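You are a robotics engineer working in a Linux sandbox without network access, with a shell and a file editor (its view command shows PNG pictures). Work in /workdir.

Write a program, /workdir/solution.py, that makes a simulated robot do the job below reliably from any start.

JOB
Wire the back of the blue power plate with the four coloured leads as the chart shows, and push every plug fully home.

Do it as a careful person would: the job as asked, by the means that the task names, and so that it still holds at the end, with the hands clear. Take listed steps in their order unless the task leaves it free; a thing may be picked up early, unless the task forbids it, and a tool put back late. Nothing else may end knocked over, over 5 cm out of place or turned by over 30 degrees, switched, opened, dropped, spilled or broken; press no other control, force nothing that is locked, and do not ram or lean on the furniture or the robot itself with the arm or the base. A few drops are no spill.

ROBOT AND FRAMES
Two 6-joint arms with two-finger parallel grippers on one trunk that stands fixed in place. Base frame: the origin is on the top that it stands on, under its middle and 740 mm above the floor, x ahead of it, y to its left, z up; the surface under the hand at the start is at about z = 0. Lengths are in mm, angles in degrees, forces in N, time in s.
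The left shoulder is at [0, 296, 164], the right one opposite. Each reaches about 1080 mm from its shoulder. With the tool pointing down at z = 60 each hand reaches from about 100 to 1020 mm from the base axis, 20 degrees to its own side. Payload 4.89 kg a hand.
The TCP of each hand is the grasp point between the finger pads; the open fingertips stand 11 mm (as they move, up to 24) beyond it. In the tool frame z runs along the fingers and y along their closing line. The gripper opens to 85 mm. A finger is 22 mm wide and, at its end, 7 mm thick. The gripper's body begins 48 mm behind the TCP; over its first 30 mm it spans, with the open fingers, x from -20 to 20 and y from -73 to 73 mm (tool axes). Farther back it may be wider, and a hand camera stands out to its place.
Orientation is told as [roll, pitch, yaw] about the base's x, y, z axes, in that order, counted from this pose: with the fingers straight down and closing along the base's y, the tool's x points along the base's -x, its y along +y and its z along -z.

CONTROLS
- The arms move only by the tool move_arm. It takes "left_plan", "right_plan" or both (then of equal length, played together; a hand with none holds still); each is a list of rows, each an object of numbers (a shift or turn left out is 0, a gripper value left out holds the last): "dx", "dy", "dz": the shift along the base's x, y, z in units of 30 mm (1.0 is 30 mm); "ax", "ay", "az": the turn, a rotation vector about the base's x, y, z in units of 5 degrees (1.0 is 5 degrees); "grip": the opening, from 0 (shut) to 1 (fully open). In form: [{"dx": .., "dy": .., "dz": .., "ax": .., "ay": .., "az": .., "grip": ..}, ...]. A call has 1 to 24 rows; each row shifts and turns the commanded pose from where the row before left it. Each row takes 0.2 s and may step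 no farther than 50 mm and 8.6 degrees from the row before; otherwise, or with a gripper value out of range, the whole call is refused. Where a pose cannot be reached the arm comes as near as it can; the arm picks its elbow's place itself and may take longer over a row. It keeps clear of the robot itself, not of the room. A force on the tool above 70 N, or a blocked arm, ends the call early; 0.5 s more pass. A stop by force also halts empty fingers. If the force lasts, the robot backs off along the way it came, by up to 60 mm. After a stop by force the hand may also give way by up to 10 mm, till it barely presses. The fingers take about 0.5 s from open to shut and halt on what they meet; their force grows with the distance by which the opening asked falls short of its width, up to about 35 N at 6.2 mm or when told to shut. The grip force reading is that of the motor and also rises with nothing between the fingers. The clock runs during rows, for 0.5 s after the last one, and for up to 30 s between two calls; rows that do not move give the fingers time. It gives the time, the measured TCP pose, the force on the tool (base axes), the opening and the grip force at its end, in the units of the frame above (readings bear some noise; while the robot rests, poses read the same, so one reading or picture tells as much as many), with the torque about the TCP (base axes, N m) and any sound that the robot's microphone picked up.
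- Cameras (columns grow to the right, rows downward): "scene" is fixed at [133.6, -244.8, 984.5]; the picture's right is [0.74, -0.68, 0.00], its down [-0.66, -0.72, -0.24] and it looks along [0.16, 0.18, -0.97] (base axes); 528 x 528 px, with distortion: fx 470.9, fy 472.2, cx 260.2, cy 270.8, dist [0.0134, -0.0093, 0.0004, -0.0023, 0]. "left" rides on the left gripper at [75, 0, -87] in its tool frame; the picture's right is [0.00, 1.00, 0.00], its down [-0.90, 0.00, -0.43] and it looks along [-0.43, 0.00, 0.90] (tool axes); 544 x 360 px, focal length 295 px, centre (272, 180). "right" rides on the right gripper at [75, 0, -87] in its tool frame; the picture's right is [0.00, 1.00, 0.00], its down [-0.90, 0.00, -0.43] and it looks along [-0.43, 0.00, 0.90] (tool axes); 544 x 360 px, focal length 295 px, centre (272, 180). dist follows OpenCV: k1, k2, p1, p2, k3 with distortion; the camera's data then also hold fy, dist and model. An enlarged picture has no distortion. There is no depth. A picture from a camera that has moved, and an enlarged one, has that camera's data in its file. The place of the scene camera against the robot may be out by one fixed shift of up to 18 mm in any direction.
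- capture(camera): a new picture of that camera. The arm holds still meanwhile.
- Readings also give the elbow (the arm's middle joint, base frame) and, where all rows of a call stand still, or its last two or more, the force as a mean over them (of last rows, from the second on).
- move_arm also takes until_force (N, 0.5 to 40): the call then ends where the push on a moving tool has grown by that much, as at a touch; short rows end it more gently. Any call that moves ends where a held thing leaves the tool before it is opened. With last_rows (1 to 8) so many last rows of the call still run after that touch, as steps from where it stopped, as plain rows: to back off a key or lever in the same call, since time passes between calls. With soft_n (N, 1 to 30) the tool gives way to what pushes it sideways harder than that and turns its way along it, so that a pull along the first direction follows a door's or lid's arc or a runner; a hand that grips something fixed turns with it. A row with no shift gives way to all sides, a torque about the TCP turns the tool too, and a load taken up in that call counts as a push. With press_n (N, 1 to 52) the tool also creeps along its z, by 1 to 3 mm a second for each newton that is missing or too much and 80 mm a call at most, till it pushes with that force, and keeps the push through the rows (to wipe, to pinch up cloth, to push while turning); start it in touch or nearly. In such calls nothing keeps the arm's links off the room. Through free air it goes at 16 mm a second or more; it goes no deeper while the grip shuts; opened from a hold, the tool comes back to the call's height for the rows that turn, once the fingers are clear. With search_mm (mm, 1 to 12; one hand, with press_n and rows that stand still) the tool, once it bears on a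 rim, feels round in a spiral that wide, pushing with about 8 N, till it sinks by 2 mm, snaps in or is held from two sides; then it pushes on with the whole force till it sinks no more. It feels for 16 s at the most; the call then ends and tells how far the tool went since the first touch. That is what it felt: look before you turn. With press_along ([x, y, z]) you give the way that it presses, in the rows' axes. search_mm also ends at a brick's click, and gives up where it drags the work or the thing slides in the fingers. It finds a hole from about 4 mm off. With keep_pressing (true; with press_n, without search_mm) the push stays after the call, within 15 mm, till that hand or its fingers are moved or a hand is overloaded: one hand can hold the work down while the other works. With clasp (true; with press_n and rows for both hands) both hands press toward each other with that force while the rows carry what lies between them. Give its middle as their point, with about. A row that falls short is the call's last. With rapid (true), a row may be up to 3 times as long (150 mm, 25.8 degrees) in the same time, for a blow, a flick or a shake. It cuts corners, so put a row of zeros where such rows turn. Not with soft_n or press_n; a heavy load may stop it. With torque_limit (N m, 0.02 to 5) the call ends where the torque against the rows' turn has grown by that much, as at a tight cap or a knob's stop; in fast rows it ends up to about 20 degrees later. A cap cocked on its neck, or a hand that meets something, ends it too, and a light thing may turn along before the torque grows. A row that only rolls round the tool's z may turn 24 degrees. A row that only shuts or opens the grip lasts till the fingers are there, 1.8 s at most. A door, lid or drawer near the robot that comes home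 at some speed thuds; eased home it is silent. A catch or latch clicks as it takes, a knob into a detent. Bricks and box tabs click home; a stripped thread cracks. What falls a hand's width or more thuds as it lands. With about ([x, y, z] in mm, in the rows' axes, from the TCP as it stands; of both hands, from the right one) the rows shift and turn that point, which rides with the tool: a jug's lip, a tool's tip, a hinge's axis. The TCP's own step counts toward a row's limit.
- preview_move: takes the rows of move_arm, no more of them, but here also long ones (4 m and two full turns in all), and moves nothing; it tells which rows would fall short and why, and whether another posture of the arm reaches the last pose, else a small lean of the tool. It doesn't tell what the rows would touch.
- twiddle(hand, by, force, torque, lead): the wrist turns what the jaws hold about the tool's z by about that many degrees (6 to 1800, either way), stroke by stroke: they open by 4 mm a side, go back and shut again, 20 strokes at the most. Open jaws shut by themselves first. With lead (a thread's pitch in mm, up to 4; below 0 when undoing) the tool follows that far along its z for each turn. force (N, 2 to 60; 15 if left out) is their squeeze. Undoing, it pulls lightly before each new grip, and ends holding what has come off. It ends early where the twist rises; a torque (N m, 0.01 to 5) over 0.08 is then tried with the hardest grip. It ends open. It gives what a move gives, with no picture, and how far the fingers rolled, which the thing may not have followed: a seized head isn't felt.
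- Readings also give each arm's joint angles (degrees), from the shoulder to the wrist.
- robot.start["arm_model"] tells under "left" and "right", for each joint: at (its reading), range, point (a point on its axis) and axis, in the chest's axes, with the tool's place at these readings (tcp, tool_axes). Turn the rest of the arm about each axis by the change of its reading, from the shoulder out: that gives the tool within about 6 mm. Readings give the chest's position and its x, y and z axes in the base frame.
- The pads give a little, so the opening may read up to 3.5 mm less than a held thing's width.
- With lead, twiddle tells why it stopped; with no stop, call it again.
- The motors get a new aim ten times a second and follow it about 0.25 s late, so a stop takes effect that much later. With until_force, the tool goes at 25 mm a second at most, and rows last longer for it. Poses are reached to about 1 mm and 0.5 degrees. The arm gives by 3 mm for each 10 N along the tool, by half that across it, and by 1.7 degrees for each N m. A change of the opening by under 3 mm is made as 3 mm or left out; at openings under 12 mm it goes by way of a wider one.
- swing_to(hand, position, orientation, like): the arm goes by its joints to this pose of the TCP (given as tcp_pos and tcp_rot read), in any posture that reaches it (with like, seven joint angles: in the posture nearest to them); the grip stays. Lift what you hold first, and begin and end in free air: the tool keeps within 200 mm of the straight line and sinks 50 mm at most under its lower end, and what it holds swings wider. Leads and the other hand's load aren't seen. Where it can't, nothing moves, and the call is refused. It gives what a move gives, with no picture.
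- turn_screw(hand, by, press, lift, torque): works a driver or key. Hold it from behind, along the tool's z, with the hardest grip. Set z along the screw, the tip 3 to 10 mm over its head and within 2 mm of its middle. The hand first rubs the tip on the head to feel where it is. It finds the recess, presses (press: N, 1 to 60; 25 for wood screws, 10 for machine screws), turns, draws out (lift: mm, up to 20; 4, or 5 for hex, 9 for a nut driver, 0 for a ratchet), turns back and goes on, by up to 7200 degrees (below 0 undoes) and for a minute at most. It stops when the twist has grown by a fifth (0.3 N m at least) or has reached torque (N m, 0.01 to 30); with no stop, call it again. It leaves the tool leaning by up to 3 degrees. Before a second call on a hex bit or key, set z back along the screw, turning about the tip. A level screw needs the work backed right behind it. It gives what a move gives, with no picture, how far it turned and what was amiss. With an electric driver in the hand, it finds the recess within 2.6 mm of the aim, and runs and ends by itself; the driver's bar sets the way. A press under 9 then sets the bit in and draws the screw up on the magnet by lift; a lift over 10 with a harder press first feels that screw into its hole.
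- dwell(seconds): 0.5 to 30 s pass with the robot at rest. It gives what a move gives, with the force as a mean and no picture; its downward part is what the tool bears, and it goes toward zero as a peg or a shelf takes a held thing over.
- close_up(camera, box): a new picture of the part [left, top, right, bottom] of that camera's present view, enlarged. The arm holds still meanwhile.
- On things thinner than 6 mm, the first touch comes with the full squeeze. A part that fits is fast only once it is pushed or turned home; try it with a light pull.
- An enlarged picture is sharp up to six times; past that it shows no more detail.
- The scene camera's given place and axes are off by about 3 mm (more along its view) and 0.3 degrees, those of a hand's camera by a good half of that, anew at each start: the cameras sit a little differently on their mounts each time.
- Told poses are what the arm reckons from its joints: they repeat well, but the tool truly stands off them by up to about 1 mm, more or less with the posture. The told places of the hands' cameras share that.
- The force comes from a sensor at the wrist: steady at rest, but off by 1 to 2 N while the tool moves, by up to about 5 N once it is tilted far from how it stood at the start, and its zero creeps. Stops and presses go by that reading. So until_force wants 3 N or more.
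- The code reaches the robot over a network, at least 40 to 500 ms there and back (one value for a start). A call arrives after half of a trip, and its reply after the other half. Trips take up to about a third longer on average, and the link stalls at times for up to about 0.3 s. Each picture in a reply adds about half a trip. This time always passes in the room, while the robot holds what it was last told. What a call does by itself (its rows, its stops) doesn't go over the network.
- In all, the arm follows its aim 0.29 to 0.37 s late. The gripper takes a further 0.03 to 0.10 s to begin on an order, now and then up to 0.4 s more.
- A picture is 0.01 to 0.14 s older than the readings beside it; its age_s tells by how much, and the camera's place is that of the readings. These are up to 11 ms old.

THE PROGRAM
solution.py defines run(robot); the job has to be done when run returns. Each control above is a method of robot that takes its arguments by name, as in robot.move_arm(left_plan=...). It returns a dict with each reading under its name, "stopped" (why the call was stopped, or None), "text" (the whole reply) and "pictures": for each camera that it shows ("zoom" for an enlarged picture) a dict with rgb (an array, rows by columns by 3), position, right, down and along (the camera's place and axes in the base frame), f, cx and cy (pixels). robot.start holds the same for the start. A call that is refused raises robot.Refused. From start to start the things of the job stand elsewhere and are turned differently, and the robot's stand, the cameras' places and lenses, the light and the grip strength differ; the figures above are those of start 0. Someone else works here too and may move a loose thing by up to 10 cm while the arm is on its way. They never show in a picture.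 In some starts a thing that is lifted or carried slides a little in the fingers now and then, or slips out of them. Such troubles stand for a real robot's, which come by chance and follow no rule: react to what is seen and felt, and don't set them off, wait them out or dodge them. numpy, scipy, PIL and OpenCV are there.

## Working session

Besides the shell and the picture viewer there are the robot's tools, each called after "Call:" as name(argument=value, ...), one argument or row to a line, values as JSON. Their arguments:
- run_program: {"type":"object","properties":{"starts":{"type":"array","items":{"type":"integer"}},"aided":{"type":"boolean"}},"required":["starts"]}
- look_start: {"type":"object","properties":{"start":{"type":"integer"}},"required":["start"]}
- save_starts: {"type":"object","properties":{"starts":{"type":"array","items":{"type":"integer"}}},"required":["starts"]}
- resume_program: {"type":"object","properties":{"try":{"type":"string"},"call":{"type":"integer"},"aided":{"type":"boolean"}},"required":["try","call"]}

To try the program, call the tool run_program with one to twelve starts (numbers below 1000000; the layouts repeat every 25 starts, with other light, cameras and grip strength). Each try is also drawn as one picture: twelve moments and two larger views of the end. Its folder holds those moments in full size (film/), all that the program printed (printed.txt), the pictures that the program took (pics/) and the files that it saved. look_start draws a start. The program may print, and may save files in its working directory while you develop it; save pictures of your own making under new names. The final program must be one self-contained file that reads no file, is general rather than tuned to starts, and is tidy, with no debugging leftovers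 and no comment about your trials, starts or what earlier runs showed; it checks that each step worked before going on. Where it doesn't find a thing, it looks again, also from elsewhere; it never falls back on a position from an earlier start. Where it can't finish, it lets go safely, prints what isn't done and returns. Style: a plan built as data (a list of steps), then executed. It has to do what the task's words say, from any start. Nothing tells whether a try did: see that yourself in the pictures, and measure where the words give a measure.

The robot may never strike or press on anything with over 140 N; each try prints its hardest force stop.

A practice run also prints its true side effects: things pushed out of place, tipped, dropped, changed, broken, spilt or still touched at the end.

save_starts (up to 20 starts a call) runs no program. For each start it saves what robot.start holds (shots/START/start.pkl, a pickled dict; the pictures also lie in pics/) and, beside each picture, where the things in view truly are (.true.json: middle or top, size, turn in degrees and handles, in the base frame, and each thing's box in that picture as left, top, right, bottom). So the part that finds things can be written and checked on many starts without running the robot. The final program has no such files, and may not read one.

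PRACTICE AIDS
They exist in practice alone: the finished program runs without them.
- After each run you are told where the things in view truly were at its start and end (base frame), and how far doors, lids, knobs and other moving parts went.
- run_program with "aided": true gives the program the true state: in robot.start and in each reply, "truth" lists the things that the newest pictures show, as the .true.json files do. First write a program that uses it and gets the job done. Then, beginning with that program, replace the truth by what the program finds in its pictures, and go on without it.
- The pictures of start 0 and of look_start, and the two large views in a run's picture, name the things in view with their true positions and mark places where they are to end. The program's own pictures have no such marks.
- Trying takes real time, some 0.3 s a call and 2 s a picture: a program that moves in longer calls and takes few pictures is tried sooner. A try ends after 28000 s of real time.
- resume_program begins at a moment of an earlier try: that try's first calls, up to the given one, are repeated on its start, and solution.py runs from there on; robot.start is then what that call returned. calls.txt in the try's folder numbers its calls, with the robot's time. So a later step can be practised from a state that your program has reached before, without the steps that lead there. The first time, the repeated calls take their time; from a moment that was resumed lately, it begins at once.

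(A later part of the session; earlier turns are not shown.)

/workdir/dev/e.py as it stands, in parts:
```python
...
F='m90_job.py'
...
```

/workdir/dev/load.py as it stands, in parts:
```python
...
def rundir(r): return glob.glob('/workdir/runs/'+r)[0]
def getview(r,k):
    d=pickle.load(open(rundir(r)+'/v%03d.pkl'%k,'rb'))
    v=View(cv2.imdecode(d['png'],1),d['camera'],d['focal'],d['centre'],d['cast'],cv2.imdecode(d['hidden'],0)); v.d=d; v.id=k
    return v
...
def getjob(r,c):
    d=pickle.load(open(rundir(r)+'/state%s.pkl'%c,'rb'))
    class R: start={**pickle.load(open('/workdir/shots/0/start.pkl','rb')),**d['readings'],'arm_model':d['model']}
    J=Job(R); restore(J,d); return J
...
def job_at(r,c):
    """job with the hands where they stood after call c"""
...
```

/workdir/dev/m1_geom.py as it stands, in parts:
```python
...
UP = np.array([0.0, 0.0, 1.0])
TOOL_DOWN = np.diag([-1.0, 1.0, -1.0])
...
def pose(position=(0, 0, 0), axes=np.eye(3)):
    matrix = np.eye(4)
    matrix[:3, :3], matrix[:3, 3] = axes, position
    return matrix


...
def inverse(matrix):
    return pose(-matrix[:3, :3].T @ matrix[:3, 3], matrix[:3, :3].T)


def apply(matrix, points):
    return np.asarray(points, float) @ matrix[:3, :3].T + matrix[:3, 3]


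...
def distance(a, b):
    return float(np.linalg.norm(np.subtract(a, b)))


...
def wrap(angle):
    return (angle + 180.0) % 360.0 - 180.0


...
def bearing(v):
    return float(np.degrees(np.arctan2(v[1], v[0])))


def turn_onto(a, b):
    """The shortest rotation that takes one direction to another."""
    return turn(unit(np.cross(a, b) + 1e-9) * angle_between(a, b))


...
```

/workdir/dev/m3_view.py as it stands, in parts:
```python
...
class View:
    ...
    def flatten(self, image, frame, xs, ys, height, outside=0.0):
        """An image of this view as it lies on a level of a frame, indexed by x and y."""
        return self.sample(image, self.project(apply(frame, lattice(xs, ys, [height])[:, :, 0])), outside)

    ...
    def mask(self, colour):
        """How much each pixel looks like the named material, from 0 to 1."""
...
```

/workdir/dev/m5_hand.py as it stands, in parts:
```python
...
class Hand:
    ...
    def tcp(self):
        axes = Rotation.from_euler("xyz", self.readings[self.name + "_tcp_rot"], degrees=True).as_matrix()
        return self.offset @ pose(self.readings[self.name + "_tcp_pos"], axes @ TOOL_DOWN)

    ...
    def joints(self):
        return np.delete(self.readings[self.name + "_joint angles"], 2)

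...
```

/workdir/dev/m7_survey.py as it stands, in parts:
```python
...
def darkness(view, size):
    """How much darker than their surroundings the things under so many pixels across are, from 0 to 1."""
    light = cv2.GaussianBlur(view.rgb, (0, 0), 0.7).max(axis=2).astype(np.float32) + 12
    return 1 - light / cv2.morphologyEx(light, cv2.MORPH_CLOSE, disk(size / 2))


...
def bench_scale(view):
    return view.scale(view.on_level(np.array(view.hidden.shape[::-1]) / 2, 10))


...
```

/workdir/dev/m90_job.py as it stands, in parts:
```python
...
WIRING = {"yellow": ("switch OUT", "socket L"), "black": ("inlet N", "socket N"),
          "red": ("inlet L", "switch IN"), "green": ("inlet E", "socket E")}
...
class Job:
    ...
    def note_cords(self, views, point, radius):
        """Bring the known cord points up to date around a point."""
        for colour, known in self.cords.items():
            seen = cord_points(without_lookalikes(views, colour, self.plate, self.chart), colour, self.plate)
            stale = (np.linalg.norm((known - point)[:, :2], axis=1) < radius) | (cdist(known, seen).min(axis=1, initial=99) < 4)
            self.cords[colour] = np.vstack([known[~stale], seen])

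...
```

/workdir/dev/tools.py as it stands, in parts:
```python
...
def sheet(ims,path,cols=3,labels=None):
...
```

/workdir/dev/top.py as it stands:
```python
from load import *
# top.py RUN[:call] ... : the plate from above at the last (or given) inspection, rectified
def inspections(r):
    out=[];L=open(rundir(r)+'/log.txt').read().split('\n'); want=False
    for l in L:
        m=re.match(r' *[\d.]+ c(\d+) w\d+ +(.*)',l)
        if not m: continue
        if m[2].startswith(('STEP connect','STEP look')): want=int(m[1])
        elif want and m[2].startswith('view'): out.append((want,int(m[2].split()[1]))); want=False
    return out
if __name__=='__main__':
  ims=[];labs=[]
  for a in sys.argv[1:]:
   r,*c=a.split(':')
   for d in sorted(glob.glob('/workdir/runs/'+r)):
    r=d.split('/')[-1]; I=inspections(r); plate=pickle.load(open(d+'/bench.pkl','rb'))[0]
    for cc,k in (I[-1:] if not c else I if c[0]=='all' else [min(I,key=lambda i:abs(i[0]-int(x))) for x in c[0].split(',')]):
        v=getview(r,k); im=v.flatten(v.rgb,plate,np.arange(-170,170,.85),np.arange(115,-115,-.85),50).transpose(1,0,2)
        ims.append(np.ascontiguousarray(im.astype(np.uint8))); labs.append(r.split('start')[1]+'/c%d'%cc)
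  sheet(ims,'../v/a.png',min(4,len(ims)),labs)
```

View /workdir/v/a.png

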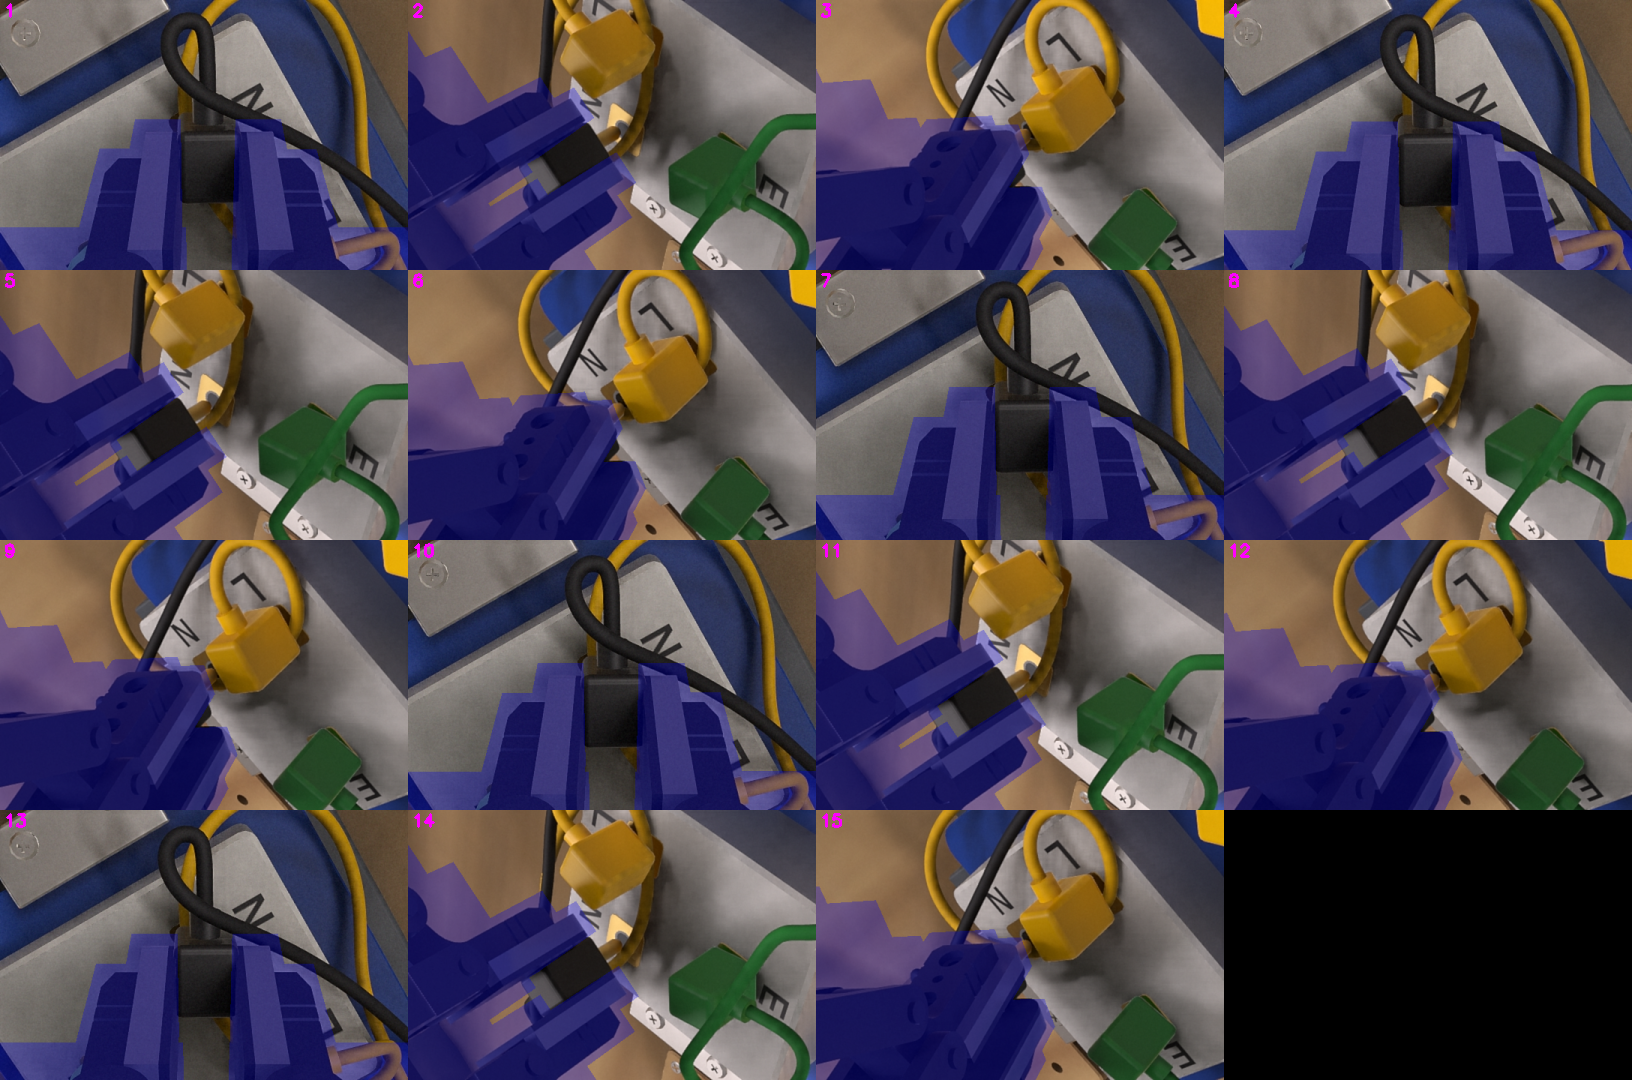

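```bash
cd /workdir/dev; cat dev_trace.py; grep -v " mv \| view " ../runs/018_start2/log.txt | sed -n 12,40p | cut -c1-220; ls ../runs/018_start2 | grep -v '^v[0-9]' | tr '\n' ' '
```

```text
import pickle as _pickle, time as _time
np.set_printoptions(precision=2, suppress=True, linewidth=220)
_state = {"n": 0, "calls": 0, "clock": 0.0, "t0": _time.time(), "views": []}
def note(*a):
    with open("log.txt", "a") as f:
        print("%6.1f c%d w%d" % (_state["clock"], _state["calls"], _time.time() - _state["t0"]), *[round(float(x), 2) if isinstance(x, (float, np.floating)) else x for x in a], file=f)
def trace_move(hand, rows, options, reply):
    _state["calls"] += 1; _state["clock"] = reply["clock"]; h = hand.name
    extra = [l for l in reply["text"].split("\n") if not l.startswith(("left_", "right_", "chest", "clock", "stops so far")) and "joints allow" not in l]
    note("   mv", h[0], len(rows), {k: v for k, v in options.items() if k != "rapid"} or "", reply[h + "_tcp_pos"], reply[h + "_tcp_rot"], "F", reply[h + "_ft_force"], reply[h + "_ft_torque"], "o", reply[h + "_opening"], *extra)
def trace_view(hand, view, shot):
    _state["calls"] += 1; view.id = _state["n"]; _state["n"] += 1
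    note("   view", view.id, hand.name, view.camera[:3, 3], view.camera[:3, 2], round(view.focal))
    _state["views"].append((view, hand.name, hand.tcp, hand.opening, hand.trim.copy(), _state.get("truth")))
    flush_views(1)
def trace_plug(title, plug, views, plate, ref=None, tcp=None):
    _state.setdefault("plugs", []).append((title, [v.id for v in views], plug and plug.colour, None if plug is None else plug.frame, plug and plug.shown)); dump("plugs", _state["plugs"])
    if plug is None: return note(title, [v.id for v in views], None)
    f = inverse(plate) @ plug.frame
    more = [] if ref is None else ["d", (plug.position - ref[:3, 3]) @ (np.eye(3) if tcp is None else tcp[:3, :3]), turn_between(ref, plug.frame) @ (np.eye(3) if tcp is None else tcp[:3, :3])]
    note(title, [v.id for v in views], plug.colour, plug.score, np.array(list(plug.shown.values())), *(more or ["at", f[:3, 3].round(1), "pin", f[:3, 0], "boot", f[:3, 1]]))
def trace_under(views, seat, plug, found):
    _state.setdefault("unders", []).append(([v.id for v in views], seat, plug)); dump("unders", _state["unders"])
    note("under", [v.id for v in views], [len(p) for p in found.values()])
def trace_choice(choice, plate):
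    plug, k, m = choice; h = inverse(k.tcp) @ plug.frame
    note("choice", k.hand.name, "p%.1f" % k.price, apply(inverse(plate), plug.position).round()[:2], "%s%d t%d o%d" % ("PIN" if held_by_pin(h) else "cord", h[0, 3], angle_between(k.tcp[:3, 2], -UP), k.opening),
         *(["m%.1f" % m.price, apply(inverse(plate), m.frame[:3, 3]).round()[:2], "s%d" % round(bearing(m.grip.tool[:, 2]))] if m else ["LAY"]))
def _snapshot(job):
    d = {k: v for k, v in job.__dict__.items() if k not in ("rig", "room", "hands", "attempts", "calibrated")}
    return dict(job=d, hands=[(h.offset, h.trim, h.cast, h.aim, h.mount, {k: v for k, v in h.lens.items()} if _state.get("full") else None) for h in job.hands], 
                bench=cv2.imencode(".png", (job.room.bench * 10).astype(np.uint16))[1], model=job.hands[0].readings["arm_model"], readings={k: v for k, v in job.hands[0].readings.items() if k.startswith(("left_", "right_", "chest"))})
def trace_step(step):
    job = _state["job"]
    if _state.get("last") == _state["calls"] and step.title.startswith("push") and step.arguments[0] in job.pushed: return
    if step.title.startswith("connect") and len(job.free_terminals(step.arguments[0])) + step.arguments[1] <= 2: return
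    _state["last"] = _state["calls"]
    note("STEP", step.title); d = _snapshot(job); d["title"] = step.title; dump("state%d" % _state["calls"], d)
def restore(job, d):
    job.__dict__.update(d["job"]); job.room.set_rest(job.hands[1], np.clip(bearing(job.plate[:3, 3] - job.hands[1].arm.base) - 130, -150, -80)); job.room.bench = job.room.ground = cv2.imdecode(d["bench"], -1) / 10.0
    for h, v in zip(job.hands, d["hands"]):
        h.offset, h.trim, h.cast, h.aim, h.mount = v[:5]
def skip_step(job, step):
    d = _state.get("resume")
    if d is None: return False
    if d["title"] != step.title: return True
    restore(job, _state.pop("resume")); return False
def flush_views(keep=0):
    while len(_state["views"]) > keep:
        view, name, tcp, opening, trim, truth = _state["views"].pop(0)
        _pickle.dump(dict(png=cv2.imencode(".png", view.rgb)[1], hidden=cv2.imencode(".png", view.hidden)[1], camera=view.camera, focal=view.focal, centre=view.centre, cast=view.cast, hand=name, tcp=tcp, opening=opening, trim=trim, truth=truth), open("v%03d.pkl" % view.id, "wb"))
def dump(name, data):
    _pickle.dump(data, open(name + ".pkl", "wb"))
class _Spy:
    def __init__(self, robot):
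        self._r = robot; self.start = dict(robot.start)
        if "resume" in _state:
            lens = dict(rgb=np.zeros((360, 544, 3), np.uint8), f=295, cx=272, cy=180, position=[0, 0, 0], right=[1, 0, 0], down=[0, 1, 0], along=[0, 0, 1])
            self.start = {**_state["resume"]["readings"], **robot.start, "arm_model": _state["resume"]["model"], "pictures": {"left": lens, "right": lens}}
    def __getattr__(self, k):
        a = getattr(self._r, k)
        if k in ("capture", "close_up"):
            def f(**kw):
                o = a(**kw); _state["truth"] = o.get("truth"); return o
            return f
        if k == "preview_move": _state["calls"] += 1
        return a
_run = run
def run(robot):
    try:
        _run(_Spy(robot))
    finally:
        flush_views(); note("cpu", _time.process_time())
  96.0 c52 w94 spots black [(267, -98, 8, 0.8), (149, -161, 9, 0.75), (-115, -15, 54, 0.49), (-138, 14, 26, 0.46), (197, -249, 27, 0.45), (-116, -1, 51, 0.33)]
  96.0 c52 w95 spots red [(-290, -53, 7, 0.8), (-258, -39, 8, 0.8)]
  96.0 c52 w95 spots green [(-34, 127, 8, 0.8), (72, 116, 6, 0.8)]
 106.5 c58 w121 examine [24, 25, 26] yellow 0.87 [0.91 0.8  0.76 0.99] at [137.9 -96.4   6.9] pin [ 0.68  0.73 -0.01] boot [-0.73  0.68 -0.  ]
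 120.2 c64 w152 examine [27, 28, 29] yellow 0.87 [0.93 0.79 0.74 0.99] at [181.7 -95.9   6.2] pin [ 0.72  0.7  -0.  ] boot [-0.69  0.72 -0.05]
 120.2 c64 w179 choice right p8.5 [138. -96.] cord20 t4 o22 m5.2 [  0. -55.] s30
 137.2 c67 w190 before grip [30] yellow 0.95 [1.   0.91 0.88 0.97] d [ 0.27 -0.05 -0.2 ] [ 0.01 -0.44 -0.05]
 142.2 c70 w196 pinched [ 1.12 -1.2   9.74] 0.0
 145.9 c72 w201 SETBACK the fingers did not close on the cord
 145.9 c72 w201 STEP connect plug 1 of the yellow lead
 168.0 c90 w219 spots yellow [(137, -96, 8, 0.83), (180, -95, 9, 0.8), (171, -55, 28, 0.35)]
 168.0 c90 w219 spots black [(268, -98, 7, 0.8), (148, -162, 9, 0.75), (136, -8, 30, 0.43), (-124, 1, 63, 0.43), (147, 14, 45, 0.33), (-116, 13, 51, 0.33)]
 168.0 c90 w219 spots red [(-290, -54, 8, 0.8), (-258, -40, 8, 0.8)]
 168.0 c90 w219 spots green [(-34, 127, 7, 0.8), (72, 116, 5, 0.8)]
 178.4 c96 w228 examine [40, 41, 42] yellow 0.87 [0.93 0.74 0.8  0.99] at [137.7 -96.7   6.7] pin [0.7  0.72 0.01] boot [-0.71  0.7  -0.02]
 191.3 c102 w239 examine [43, 44, 45] yellow 0.89 [0.95 0.77 0.77 0.99] at [181.3 -95.9   6.9] pin [ 0.72  0.69 -0.01] boot [-0.69  0.72 -0.06]
 191.3 c102 w261 choice right p6.3 [138. -97.] cord24 t13 o22 LAY
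 211.8 c105 w271 before grip [46] yellow 0.91 [0.99 0.6  1.   0.97] d [ 0.18  0.24 -0.48] [-0.89 -0.62  0.13]
 218.4 c109 w276 pinched [ 0.18 -0.62 -0.45] 2.1
 239.8 c112 w313 laid right [ -20. -140.   48.] 2.1
 243.4 c114 w320 SETBACK the plug could only be laid in a handier place
 243.4 c114 w320 STEP connect plug 1 of the yellow lead
 269.1 c132 w344 spots yellow [(-58, -149, 9, 0.83), (25, -103, 11, 0.67)]
 269.1 c132 w344 spots black [(268, -98, 8, 0.8), (149, -160, 10, 0.75), (-118, 15, 50, 0.6), (-116, -9, 48, 0.5), (-122, 7, 65, 0.42), (-123, -7, 73, 0.37)]
 269.1 c132 w345 spots red [(-289, -53, 8, 0.8), (-259, -39, 8, 0.6)]
 269.1 c132 w345 spots green [(71, 116, 7, 0.8), (-34, 126, 8, 0.8)]
 279.2 c138 w356 examine [56, 57, 58] yellow 0.86 [0.93 0.75 0.72 0.99] at [ -56.8 -149.9    6.8] pin [ 0.4   0.92 -0.05] boot [-0.92  0.39 -0.06]
 292.0 c144 w371 examine [59, 60, 61] yellow 0.87 [0.92 0.76 0.8  0.99] at [  25.1 -102.2    8.6] pin [-0.22  0.97  0.11] boot [-0.96 -0.2  -0.18]
 292.0 c144 w379 choice left p1.5 [  25. -102.] PIN22 t6 o22 m3.8 [50.  0.] s0
bench.pkl calls.txt film film.png log.txt pics plugs.pkl printed.txt solution.py state0.pkl state114.pkl state13.pkl state173.pkl state2.pkl state207.pkl state22.pkl state261.pkl state320.pkl state34.pkl state357.pkl state4.pkl state412.pkl state468.pkl state516.pkl state556.pkl state595.pkl state634.pkl state673.pkl state72.pkl state802.pkl state862.pkl state915.pkl state921.pkl state925.pkl state929.pkl state933.pkl state937.pkl state941.pkl state945.pkl state949.pkl 
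```

```bash
cd /workdir/dev; python3 top.py '018_start*'
```

```text
(no output)
```

View /workdir/v/a.png

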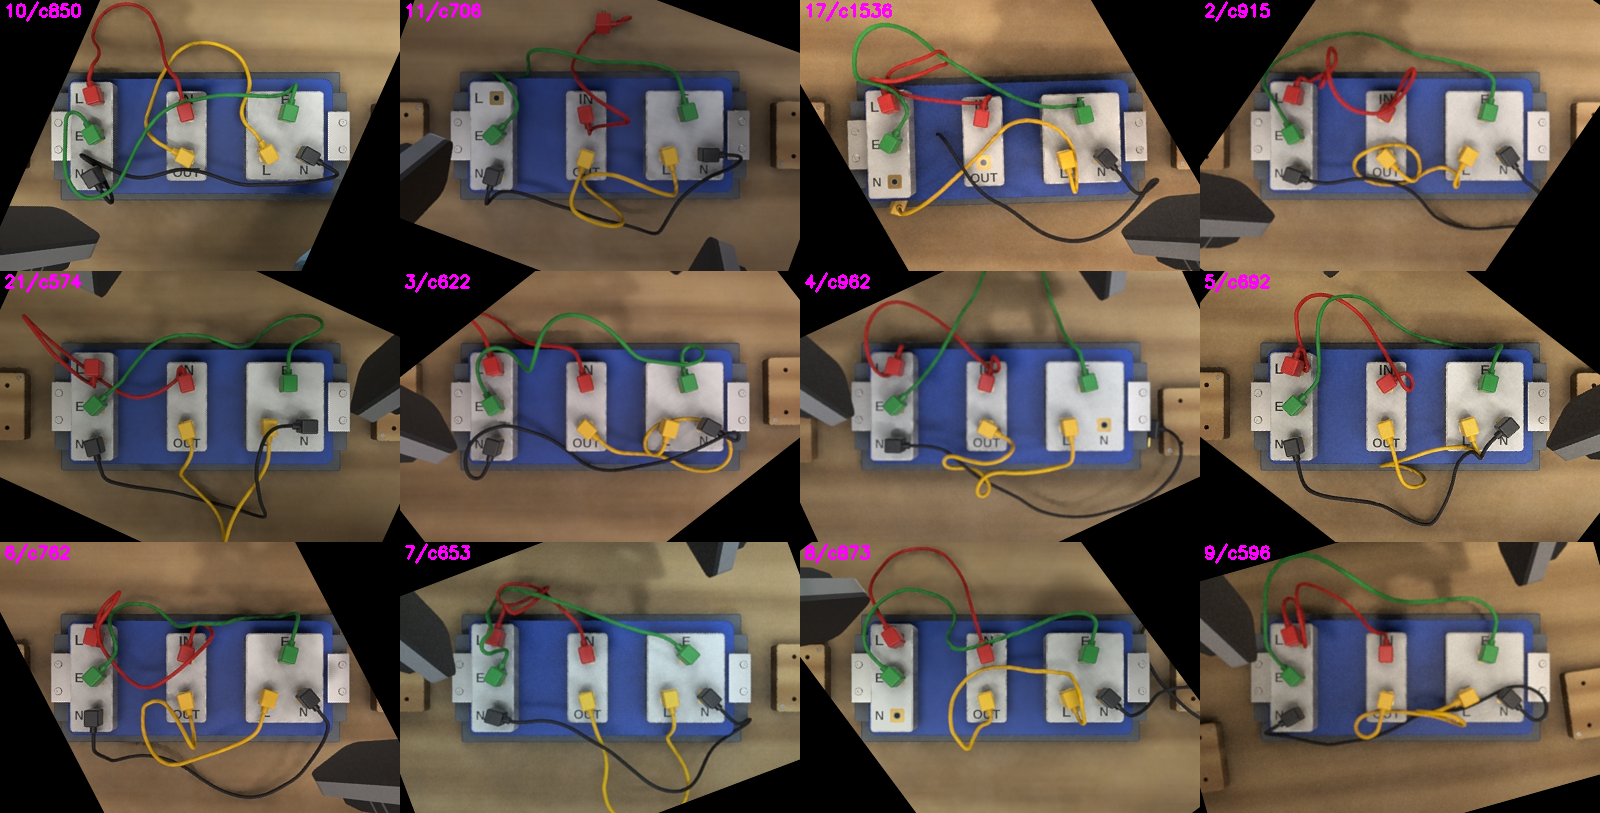

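```bash
cd /workdir/dev; cat > ov.py <<'EOF'
from load import *
# ov.py RUN:call ... : mosaic of the survey after that call
def survey_ids(r,c):
    L=open(rundir(r)+'/log.txt').read().split('\n'); ids=[]
    for l in L:
        m=re.match(r' *[\d.]+ c(\d+) w\d+ +(.*)',l)
        if not m: continue
        if m[2].startswith('view'): ids.append(int(m[2].split()[1]))
        if m[2].startswith('spots yellow') and int(m[1])>=c: return ids[-6:],int(m[1])
def ovim(r,c,s=1.5):
    ids,c=survey_ids(r,c); plate=pickle.load(open(rundir(r)+'/bench.pkl','rb'))[0]
    xs,ys=np.arange(-390,400,s),np.arange(215,-235,-s); best=np.full((len(xs),len(ys)),1e9); out=np.zeros((len(xs),len(ys),3))
    for k in ids:
        v=getview(r,k); im=v.flatten(v.rgb,plate,xs,ys,4); h=v.flatten(v.hidden,plate,xs,ys,4,1.0); e=apply(inverse(plate),v.camera[:3,3])
        d=np.hypot(xs[:,None]-e[0],ys[None]-e[1])+1e6*(h>0.01); m=d<best; out[m]=im[m]; best[m]=d[m]
    return np.ascontiguousarray(out.transpose(1,0,2).astype(np.uint8)),c
if __name__=='__main__':
    ims=[];labs=[]
    for a in sys.argv[1:]:
        r,*c=a.split(':')
        for d in sorted(glob.glob('/workdir/runs/'+r)):
            for cc in (c[0].split(',') if c else [0]):
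                im,k=ovim(d.split('/')[-1],int(cc)); ims.append(im); labs.append(d.split('start')[1]+'/c%d'%k)
    sheet(ims,'../v/a.png',min(3,len(ims)),labs)
EOF
python3 ov.py '018_start*'
```

```text
(no output)
```

View /workdir/v/a.png

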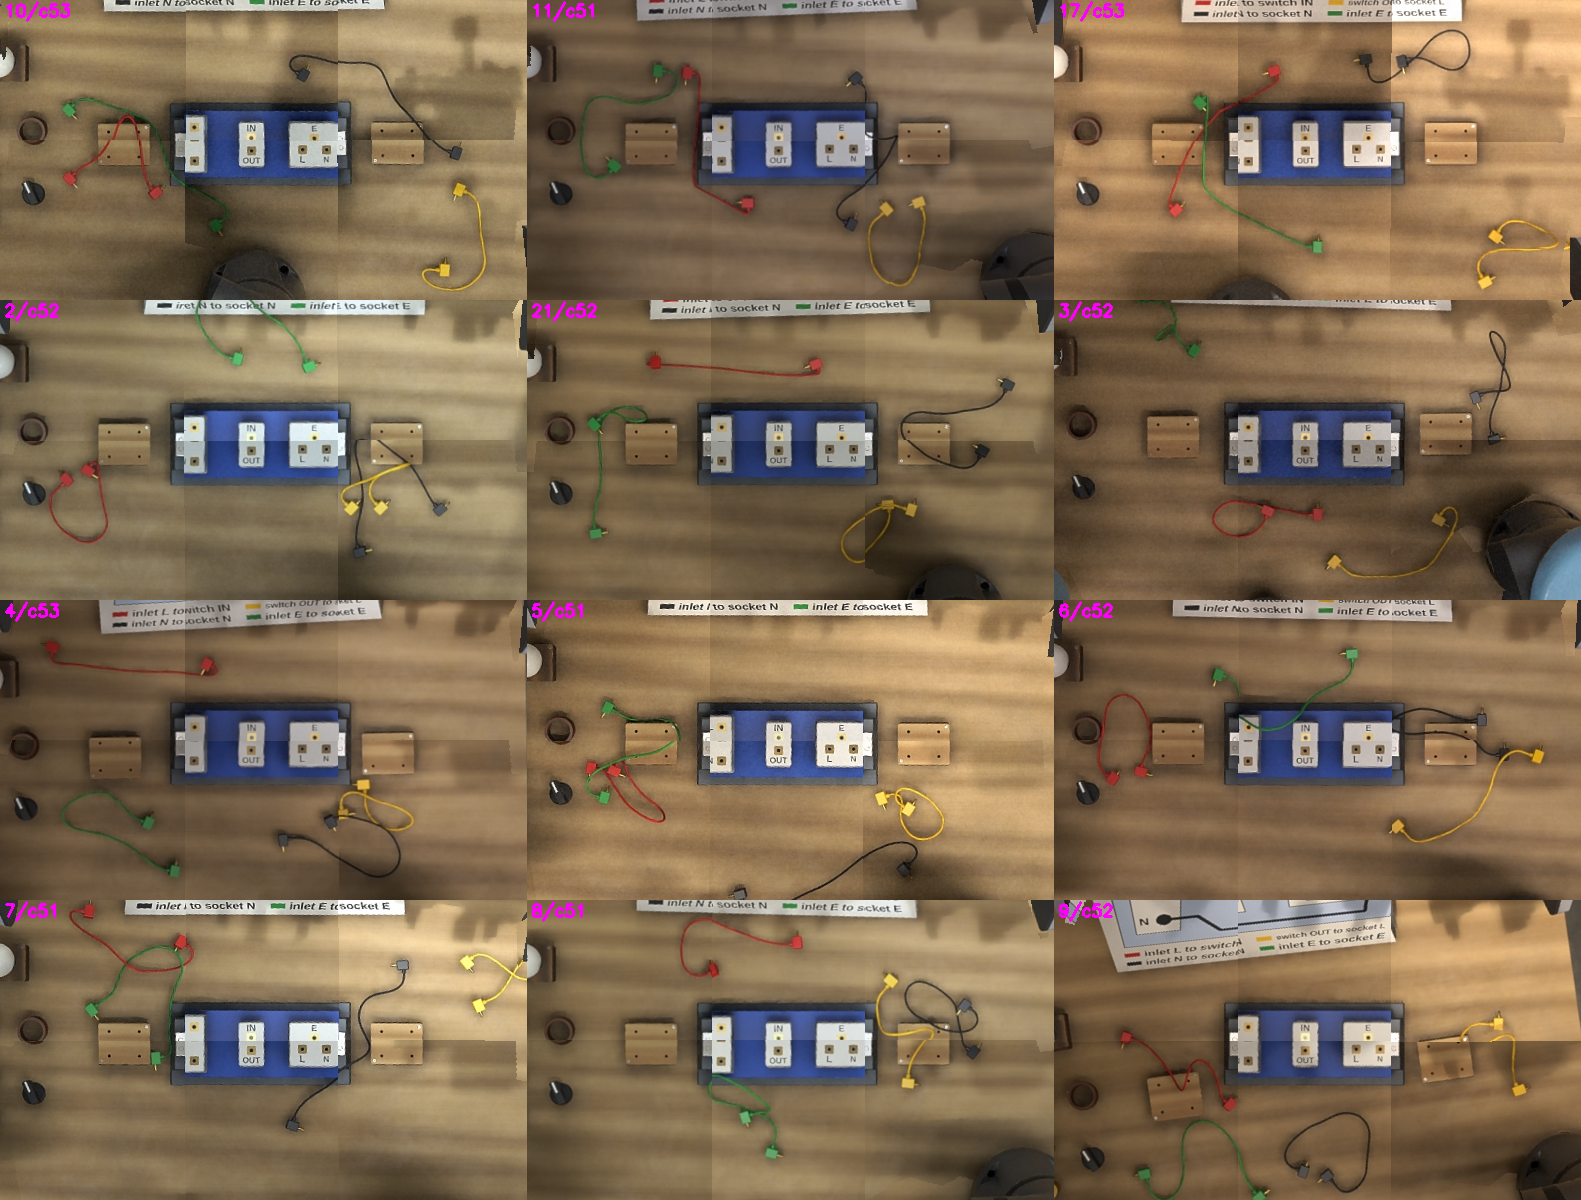

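```bash
cd /workdir/dev; cat > tw.py <<'EOF'
from load import *
def psi(F): return bearing(turn_onto(F[:3,1],-UP)@F[:3,0])
def rho(F): return wrap(bearing(F[:3,1])+180-psi(F))
def lifted(arm,a,b,F,G):
    ja,jb=arm.joints(a),arm.joints(b); d=(jb[0]-jb[5])-(ja[0]-ja[5])
    return d+wrap(psi(G)-psi(F)-d)
def turning(F,G):
    c=bearing(G[:3,3]-F[:3,3]); return wrap(bearing(F[:3,1])-c)-wrap(bearing(G[:3,1])+180-c)
for d in sorted(glob.glob('/workdir/runs/'+sys.argv[1])):
    r=d.split('/')[-1]; J=getjob(r,sorted(int(re.findall(r'state(\d+)',f)[0]) for f in glob.glob(d+'/state*.pkl'))[-1])
    P=iter(pickle.load(open(d+'/plugs.pkl','rb'))); tcp={}; ev={c:[] for c in WIRING}; seen=[]
    for l in open(d+'/log.txt'):
        t=re.match(r' *[\d.]+ c(\d+) w\d+ +(.*)',l)
        if not t: continue
        t=t[2]; m=re.match(r'mv (\w) \d+ (?:\{.*?\})? (\[.*?\]) (\[.*?\]) F',t)
        if m: tcp[m[1]]=pose(eval(m[2]),Rotation.from_euler('xyz',eval(m[3]),degrees=True).as_matrix()@TOOL_DOWN); last=m[1]
        if t.startswith('STEP'): seen=[]
        if t.startswith(('examine','before grip','by pin','held','in hand')):
            p=next(P)
            if t.startswith('examine') and p[3] is not None and float(t.split('] ')[1].split()[1])>0.55: seen.append(p[3])
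            if t.startswith('before'): F0=p[3]; col=p[2]; oth=[s for s in seen if distance(s[:3,3],F0[:3,3])>8]
            if t.startswith(('by pin','held')): F1=p[3]
            if t.startswith('in hand'): F2=p[3]; t2=tcp[last]; tk=last
        if t.startswith('pinched'): g0=tcp[last]; gv=last
        if t.startswith('received'): g1=tcp[gv]; t1=tcp[last]
        if t.startswith('laid'): ev[col].append('lay')
        if t.startswith('inserted') and 'True' in t:
            dp=lifted(J.hands[gv=='r'].arm,g0,g1,F0,F1)+lifted(J.hands[tk=='r'].arm,t1,t2,F1,F2)
            ev[col].append((F0,F2,dp,oth[0] if oth else None))
    out=[]
    for c,e in ev.items():
        s=c[0]+':'; ins=[x for x in e if x!='lay']
        for x in e:
            if x=='lay': s+='L '; continue
            F0,F2,dp,o=x
            if x is ins[0]:
                if o is None or len(ins)<2: s+='? '; continue
                s+='%d(r%d,%d>%d) '%(turning(F0,o)+dp-turning(F2,ins[1][0]),rho(F0),rho(o),rho(ins[1][0]))
            else: s+='[%d]'%(turning(F0,ins[0][1])+dp-turning(F2,ins[0][1]))
        out.append('%-36s'%s)
    print('%3s'%r.split('start')[1],*out)
EOF
python3 tw.py '018_start*'
```

```text
 10 y:L L 8(r-94,-94>-96) [-96]          b:L -46(r-113,-86>-88) [631]         r:-186(r-88,-88>91) L [91]           g:L 331(r-89,-79>-82) L L L L [-442]
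 11 y:610(r-91,-91>-87) L [273]          b:198(r-89,-87>-62) [-62]            r:-120(r-89,-89>-97) [260]L [54]     g:382(r-88,-87>-89) [-89]           
 17 y:L L ?                              b:L L L ?                            r:26(r-92,-90>-2) [356]              g:L L 70(r-176,-91>110) L L [110]   
  2 y:L -101(r-95,-87>-88) [-88]         b:-100(r-90,-90>-179) [-179]         r:L L -211(r95,-60>-86) [273]        g:-159(r-89,-89>-90) [-90]          
 21 y:L -81(r-88,-65>130) [130]          b:-72(r-90,-90>-90) [269]            r:-649(r-68,-87>88) [-271]           g:-199(r-90,-100>89) [90]           
  3 y:218(r-87,-86>-85) [-85]            b:-260(r-88,-86>-126) L [233]        r:203(r-88,-89>-95) [-95]            g:-444(r-92,-98>-88) L [-88]        
  4 y:-41(r-88,-96>-70) L [-70]          b:?                                  r:398(r-85,-91>90) [449]             g:-166(r-88,-87>-93) [-93]          
  5 y:113(r-90,-88>-86) [-86]            b:L -6(r-89,-87>-171) L [-172]       r:L -252(r-89,-87>88) L [-271]       g:-30(r-90,-88>-179) [180]          
  6 y:-207(r-92,-86>-90) L L L [269]     b:-61(r-90,-92>30) [390]             r:L L -366(r-87,90>99) [-260]        g:295(r-89,-87>-88) [-87]           
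  7 y:505(r-87,-88>64) [424]             b:-113(r-89,-87>-88) [-88]           r:L 329(r89,42>89) [-269]            g:L 344(r-88,-91>-84) L L [-84]     
  8 y:-243(r-90,-82>-39) L L [-39]       b:93(r-91,-88>103) [463]             r:183(r-90,-56>-63) [-63]            g:12(r-87,-77>37) [37]              
  9 y:-315(r-87,-87>-65) L [294]         b:-12(r-89,-88>-89) [-449]           r:-184(r-87,-87>-86) L [-86]         g:-28(r-89,-88>-84) [275]           
```

```bash
cd /workdir/dev; python3 - <<'EOF'
s=open('tw.py').read()
s=s.replace("s+='%d(r%d,%d>%d) '%(turning(F0,o)+dp-turning(F2,ins[1][0]),rho(F0),rho(o),rho(ins[1][0]))",
"c0=bearing(o[:3,3]-F0[:3,3]); c1=bearing(ins[1][0][:3,3]-F2[:3,3]); x1=wrap(bearing(F0[:3,1])-c0)+dp-wrap(bearing(F2[:3,1])-c1)-wrap(c1-c0); s+='%d(%d) '%(round(x1/90),round(wrap(rho(o)-rho(ins[1][0]))/90))")
s=s.replace("s+='[%d]'%(turning(F0,ins[0][1])+dp-turning(F2,ins[0][1]))","s+='[%d]'%round((turning(F0,ins[0][1])+dp-turning(F2,ins[0][1]))/90)").replace('%-36s','%-24s')
open('tw.py','w').write(s)
EOF
python3 tw.py '018_start*'
```

```text
 10 y:L L -1(0) [-1]         b:L -1(0) [7]            r:-5(2) L [1]            g:L 3(0) L L L L [-5]   
 11 y:7(0) L [3]             b:3(0) [-1]              r:-1(0) [3]L [1]         g:3(0) [-1]             
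 17 y:L L ?                  b:L L L ?                r:-1(-1) [4]             g:L L 2(2) L L [1]      
  2 y:L -1(0) [-1]           b:-1(1) [-2]             r:L L -3(0) [3]          g:-1(0) [-1]            
 21 y:L -1(2) [1]            b:-1(0) [3]              r:-5(-2) [-3]            g:-1(2) [1]             
  3 y:3(0) [-1]              b:-1(0) L [3]            r:-1(0) [-1]             g:-1(0) L [-1]          
  4 y:3(0) L [-1]            b:?                      r:3(2) [5]               g:-1(0) [-1]            
  5 y:3(0) [-1]              b:L -1(1) L [-2]         r:L -1(-2) L [-3]        g:3(1) [2]              
  6 y:-5(0) L L L [3]        b:-1(-1) [4]             r:L L -1(0) [-3]         g:3(0) [-1]             
  7 y:3(-2) [5]              b:-1(0) [-1]             r:L 1(-1) [-3]           g:L 3(0) L L [-1]       
  8 y:-1(0) L L [0]          b:3(2) [5]               r:-1(0) [-1]             g:-1(-1) [0]            
  9 y:-5(0) L [3]            b:3(0) [-5]              r:-1(0) L [-1]           g:-1(0) [3]             
```

```bash
cd /workdir/dev; cat m1_geom.py | sed -n 1,153p | grep -A3 "^def \|^[A-Z_]* =" | grep -v "^--\|^$" | cut -c1-170 | head -90; sed -n '/^def by_price/,$p' m1_geom.py | head -24; grep -n "def " m2_arm.py; cat > t12.py <<'EOF'
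from ov import *
ims=[]
for s in (10,17,2,7,6,9):
    r='018_start%d'%s; ids,c=survey_ids(r,0); J=job_at(r,c); views=[getview(r,k) for k in ids]
    t=time.time(); J.note_cords(views,J.plate[:3,3],999); print(time.time()-t,[len(v) for v in J.cords.values()])
    im,_=ovim(r,0)
    for col,P in J.cords.items():
        for u,v,z in apply(inverse(J.plate),P): cv2.circle(im,(int((u+390)/1.5),int((215-v)/1.5)),1,{'red':(255,0,255),'green':(0,255,255),'yellow':(255,255,255),'black':(0,0,255)}[col],-1)
    ims.append(im)
sheet(ims,'../v/a.png',3,None)
EOF
python3 t12.py
```

```text
UP = np.array([0.0, 0.0, 1.0])
TOOL_DOWN = np.diag([-1.0, 1.0, -1.0])
HANDS = ("left", "right")
def unit(v):
    v = np.asarray(v, float)
    return v / np.maximum(np.linalg.norm(v, axis=-1, keepdims=True), 1e-12)
def heading(angle):
    return np.array([np.cos(np.radians(angle)), np.sin(np.radians(angle)), 0.0])
def turn(rotvec):
    return Rotation.from_rotvec(np.radians(np.asarray(rotvec, float))).as_matrix()
def turn_between(start, end):
    """The rotation vector (base axes) that takes one pose's axes to the other's."""
    return np.degrees(Rotation.from_matrix(end[:3, :3] @ start[:3, :3].T).as_rotvec())
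def pose(position=(0, 0, 0), axes=np.eye(3)):
    matrix = np.eye(4)
    matrix[:3, :3], matrix[:3, 3] = axes, position
    return matrix
def axes_from(z, towards_x):
    z = unit(z)
    x = unit(towards_x - z * (z @ towards_x))
    return np.column_stack([x, np.cross(z, x), z])
def inverse(matrix):
    return pose(-matrix[:3, :3].T @ matrix[:3, 3], matrix[:3, :3].T)
def apply(matrix, points):
    return np.asarray(points, float) @ matrix[:3, :3].T + matrix[:3, 3]
def shifted(matrix, shift):
    return pose(matrix[:3, 3] + shift, matrix[:3, :3])
def distance(a, b):
    return float(np.linalg.norm(np.subtract(a, b)))
def blend(start, end, part):
    return pose(start[:3, 3] + part * (end[:3, 3] - start[:3, 3]),
                turn(part * turn_between(start, end)) @ start[:3, :3])
def wrap(angle):
    return (angle + 180.0) % 360.0 - 180.0
def ramp(value, low, high):
    return np.clip((value - low) / (high - low), 0.0, 1.0)
def angle_between(a, b):
    return float(np.degrees(np.arccos(np.clip(unit(a) @ unit(b), -1, 1))))
def bearing(v):
    return float(np.degrees(np.arctan2(v[1], v[0])))
def turn_onto(a, b):
    """The shortest rotation that takes one direction to another."""
    return turn(unit(np.cross(a, b) + 1e-9) * angle_between(a, b))
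def turned_about(matrix, point, rotation):
    return pose(point - rotation @ point, rotation) @ matrix
def raised(matrix, level):
    return shifted(matrix, UP * max(0, level - matrix[2, 3]))
def upright(tcp):
    """The tool pose with the fingers turned straight down."""
    return turned_about(tcp, tcp[:3, 3], turn_onto(tcp[:3, 2], -UP))
def lattice(xs, ys, zs):
    return np.stack(np.meshgrid(xs, ys, zs, indexing="ij"), axis=-1).astype(float)
def box_corners(low, high):
    return lattice(*zip(low, high)).reshape(-1, 3)
def box_skin(low, high, spacing):
    points = lattice(*(np.linspace(a, b, 1 + int(np.ceil(abs(b - a) / spacing))) for a, b in zip(low, high)))
    skin = np.ones(points.shape[:3], bool)
    skin[1:-1, 1:-1, 1:-1] = False
def gap_to_segment(points, start, end):
    along = np.clip((points - start) @ (end - start) / max(1e-6, (end - start) @ (end - start)), 0, 1)
    return np.linalg.norm(points - start - np.multiply.outer(along, end - start), axis=-1)
def subdivide(path, shift, angle):
    """The poses after the first one of a path, in steps of at most this shift and angle."""
    steps = []
    for start, end in zip(path, path[1:]):
def by_price(options, surcharge=lambda *_: 0, usual=0.0):
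    """Options (tuples, the price first) with their surcharges added, the cheapest first and none that is infinite.
    A surcharge is only worked out when it is needed, and none is expected to be under the usual one.
BALL = unit(box_skin((-1, -1, -1), (1, 1, 1), 1))
def by_price(options, surcharge=lambda *_: 0, usual=0.0):
    """Options (tuples, the price first) with their surcharges added, the cheapest first and none that is infinite.

    A surcharge is only worked out when it is needed, and none is expected to be under the usual one.
    """
    ready = []
    for k, (price, *details) in enumerate(sorted(options, key=lambda option: option[0]) + [(np.inf,)]):
        while ready and ready[0][0] <= price + usual and ready[0][0] < np.inf:
            total, _, chosen = heapq.heappop(ready)
            yield total, *chosen
        if price < np.inf:
            heapq.heappush(ready, (price + surcharge(*details), k, details))


BALL = unit(box_skin((-1, -1, -1), (1, 1, 1), 1))

7:    def __init__(self, model, chest):
19:    def joints(self, tcp):
44:    def links(self, joints):
0.5588667392730713 [518, 121, 175, 87]
0.5281982421875 [486, 51, 133, 163]
0.5022637844085693 [408, 91, 172, 86]
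0.5526838302612305 [502, 235, 143, 143]
0.5393176078796387 [594, 47, 173, 135]
0.50223708152771 [185, 0, 111, 148]
```

View /workdir/v/a.png

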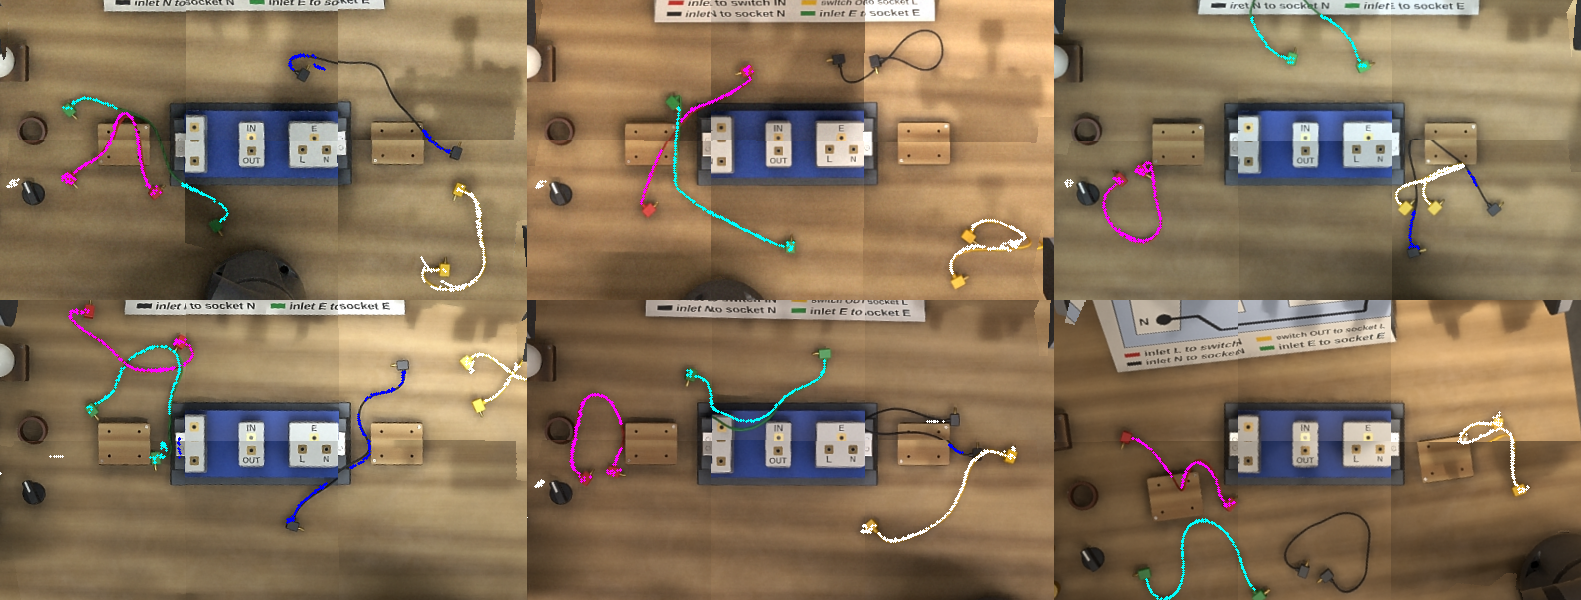

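```bash
cd /workdir/dev; sed -n 1,50p m3_view.py; cat > q.py <<'EOF'
from ov import *
ims=[]
for s in (10,17,9):
    r='018_start%d'%s; ids,c=survey_ids(r,0); v=getview(r,ids[1]); sc=bench_scale(v)
    d=darkness(v,9*sc); m=cv2.GaussianBlur(v.mask('black'),(0,0),0.7*sc); o=np.max([cv2.GaussianBlur(v.mask(k),(0,0),0.7*sc) for k in ('red','green','yellow','blue')],axis=0)
    ims+=[v.rgb,(255*np.clip(np.dstack([d*2,m*2.5,o*2.5]),0,1)).astype(np.uint8)]
sheet(ims[::2]+ims[1::2],'../v/a.png',3,None)
EOF
python3 q.py
```

```text
# ---------------------------------------------------------------- pictures

WOOD_CHROMA = np.array([0.175, 0.29])       # log(R/G), log(G/B) of the bench in neutral light


def disk(radius):
    size = 2 * max(1, int(round(radius))) + 1
    return cv2.getStructuringElement(cv2.MORPH_ELLIPSE, (size, size))


def chroma_of(rgb):
    level = np.log(rgb.astype(np.float32) + 4)
    return np.dstack([level[..., 0] - level[..., 1], level[..., 1] - level[..., 2]])


class View:
    """A picture with the pose of its camera (axes: right, down, along) and its colour cast."""

    def __init__(self, rgb, camera, focal, centre, cast=(0.0, 0.0), hidden=None):
        self.rgb, self.camera, self.focal, self.cast = rgb, camera, focal, np.array(cast, np.float32)
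        self.centre = np.array(centre, float)
        self.hidden = np.zeros(rgb.shape[:2], np.uint8) if hidden is None else hidden

    def project(self, points):
        local = (np.asarray(points, float) - self.camera[:3, 3]) @ self.camera[:3, :3]
        return self.centre + self.focal * local[..., :2] / np.maximum(local[..., 2:], 5.0)

    def rays(self, pixels):
        local = (np.asarray(pixels, float) - self.centre) / self.focal
        return unit(local @ self.camera[:3, :2].T + self.camera[:3, 2])

    def on_level(self, pixels, height):
        rays = self.rays(pixels)
        return self.camera[:3, 3] + rays * (height - self.camera[2, 3]) / np.minimum(rays[..., 2:], -1e-3)

    def scale(self, point):
        """Pixels per mm at this point."""
        return self.focal / max(5.0, float((point - self.camera[:3, 3]) @ self.camera[:3, 2]))

    def sample(self, image, pixels, outside=0.0):
        grid = np.asarray(pixels, np.float32)
        values = cv2.remap(image.astype(np.float32, copy=False), grid.reshape(len(grid), -1, 2), None,
                           cv2.INTER_LINEAR, borderValue=(outside,) * 3)
        return values.reshape(grid.shape[:-1] + image.shape[2:])

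    def shows(self, points):
        return self.sample(self.hidden, self.project(np.atleast_2d(points)), 1.0) < 0.5

    def paint(self, mask, points, value=1):
```

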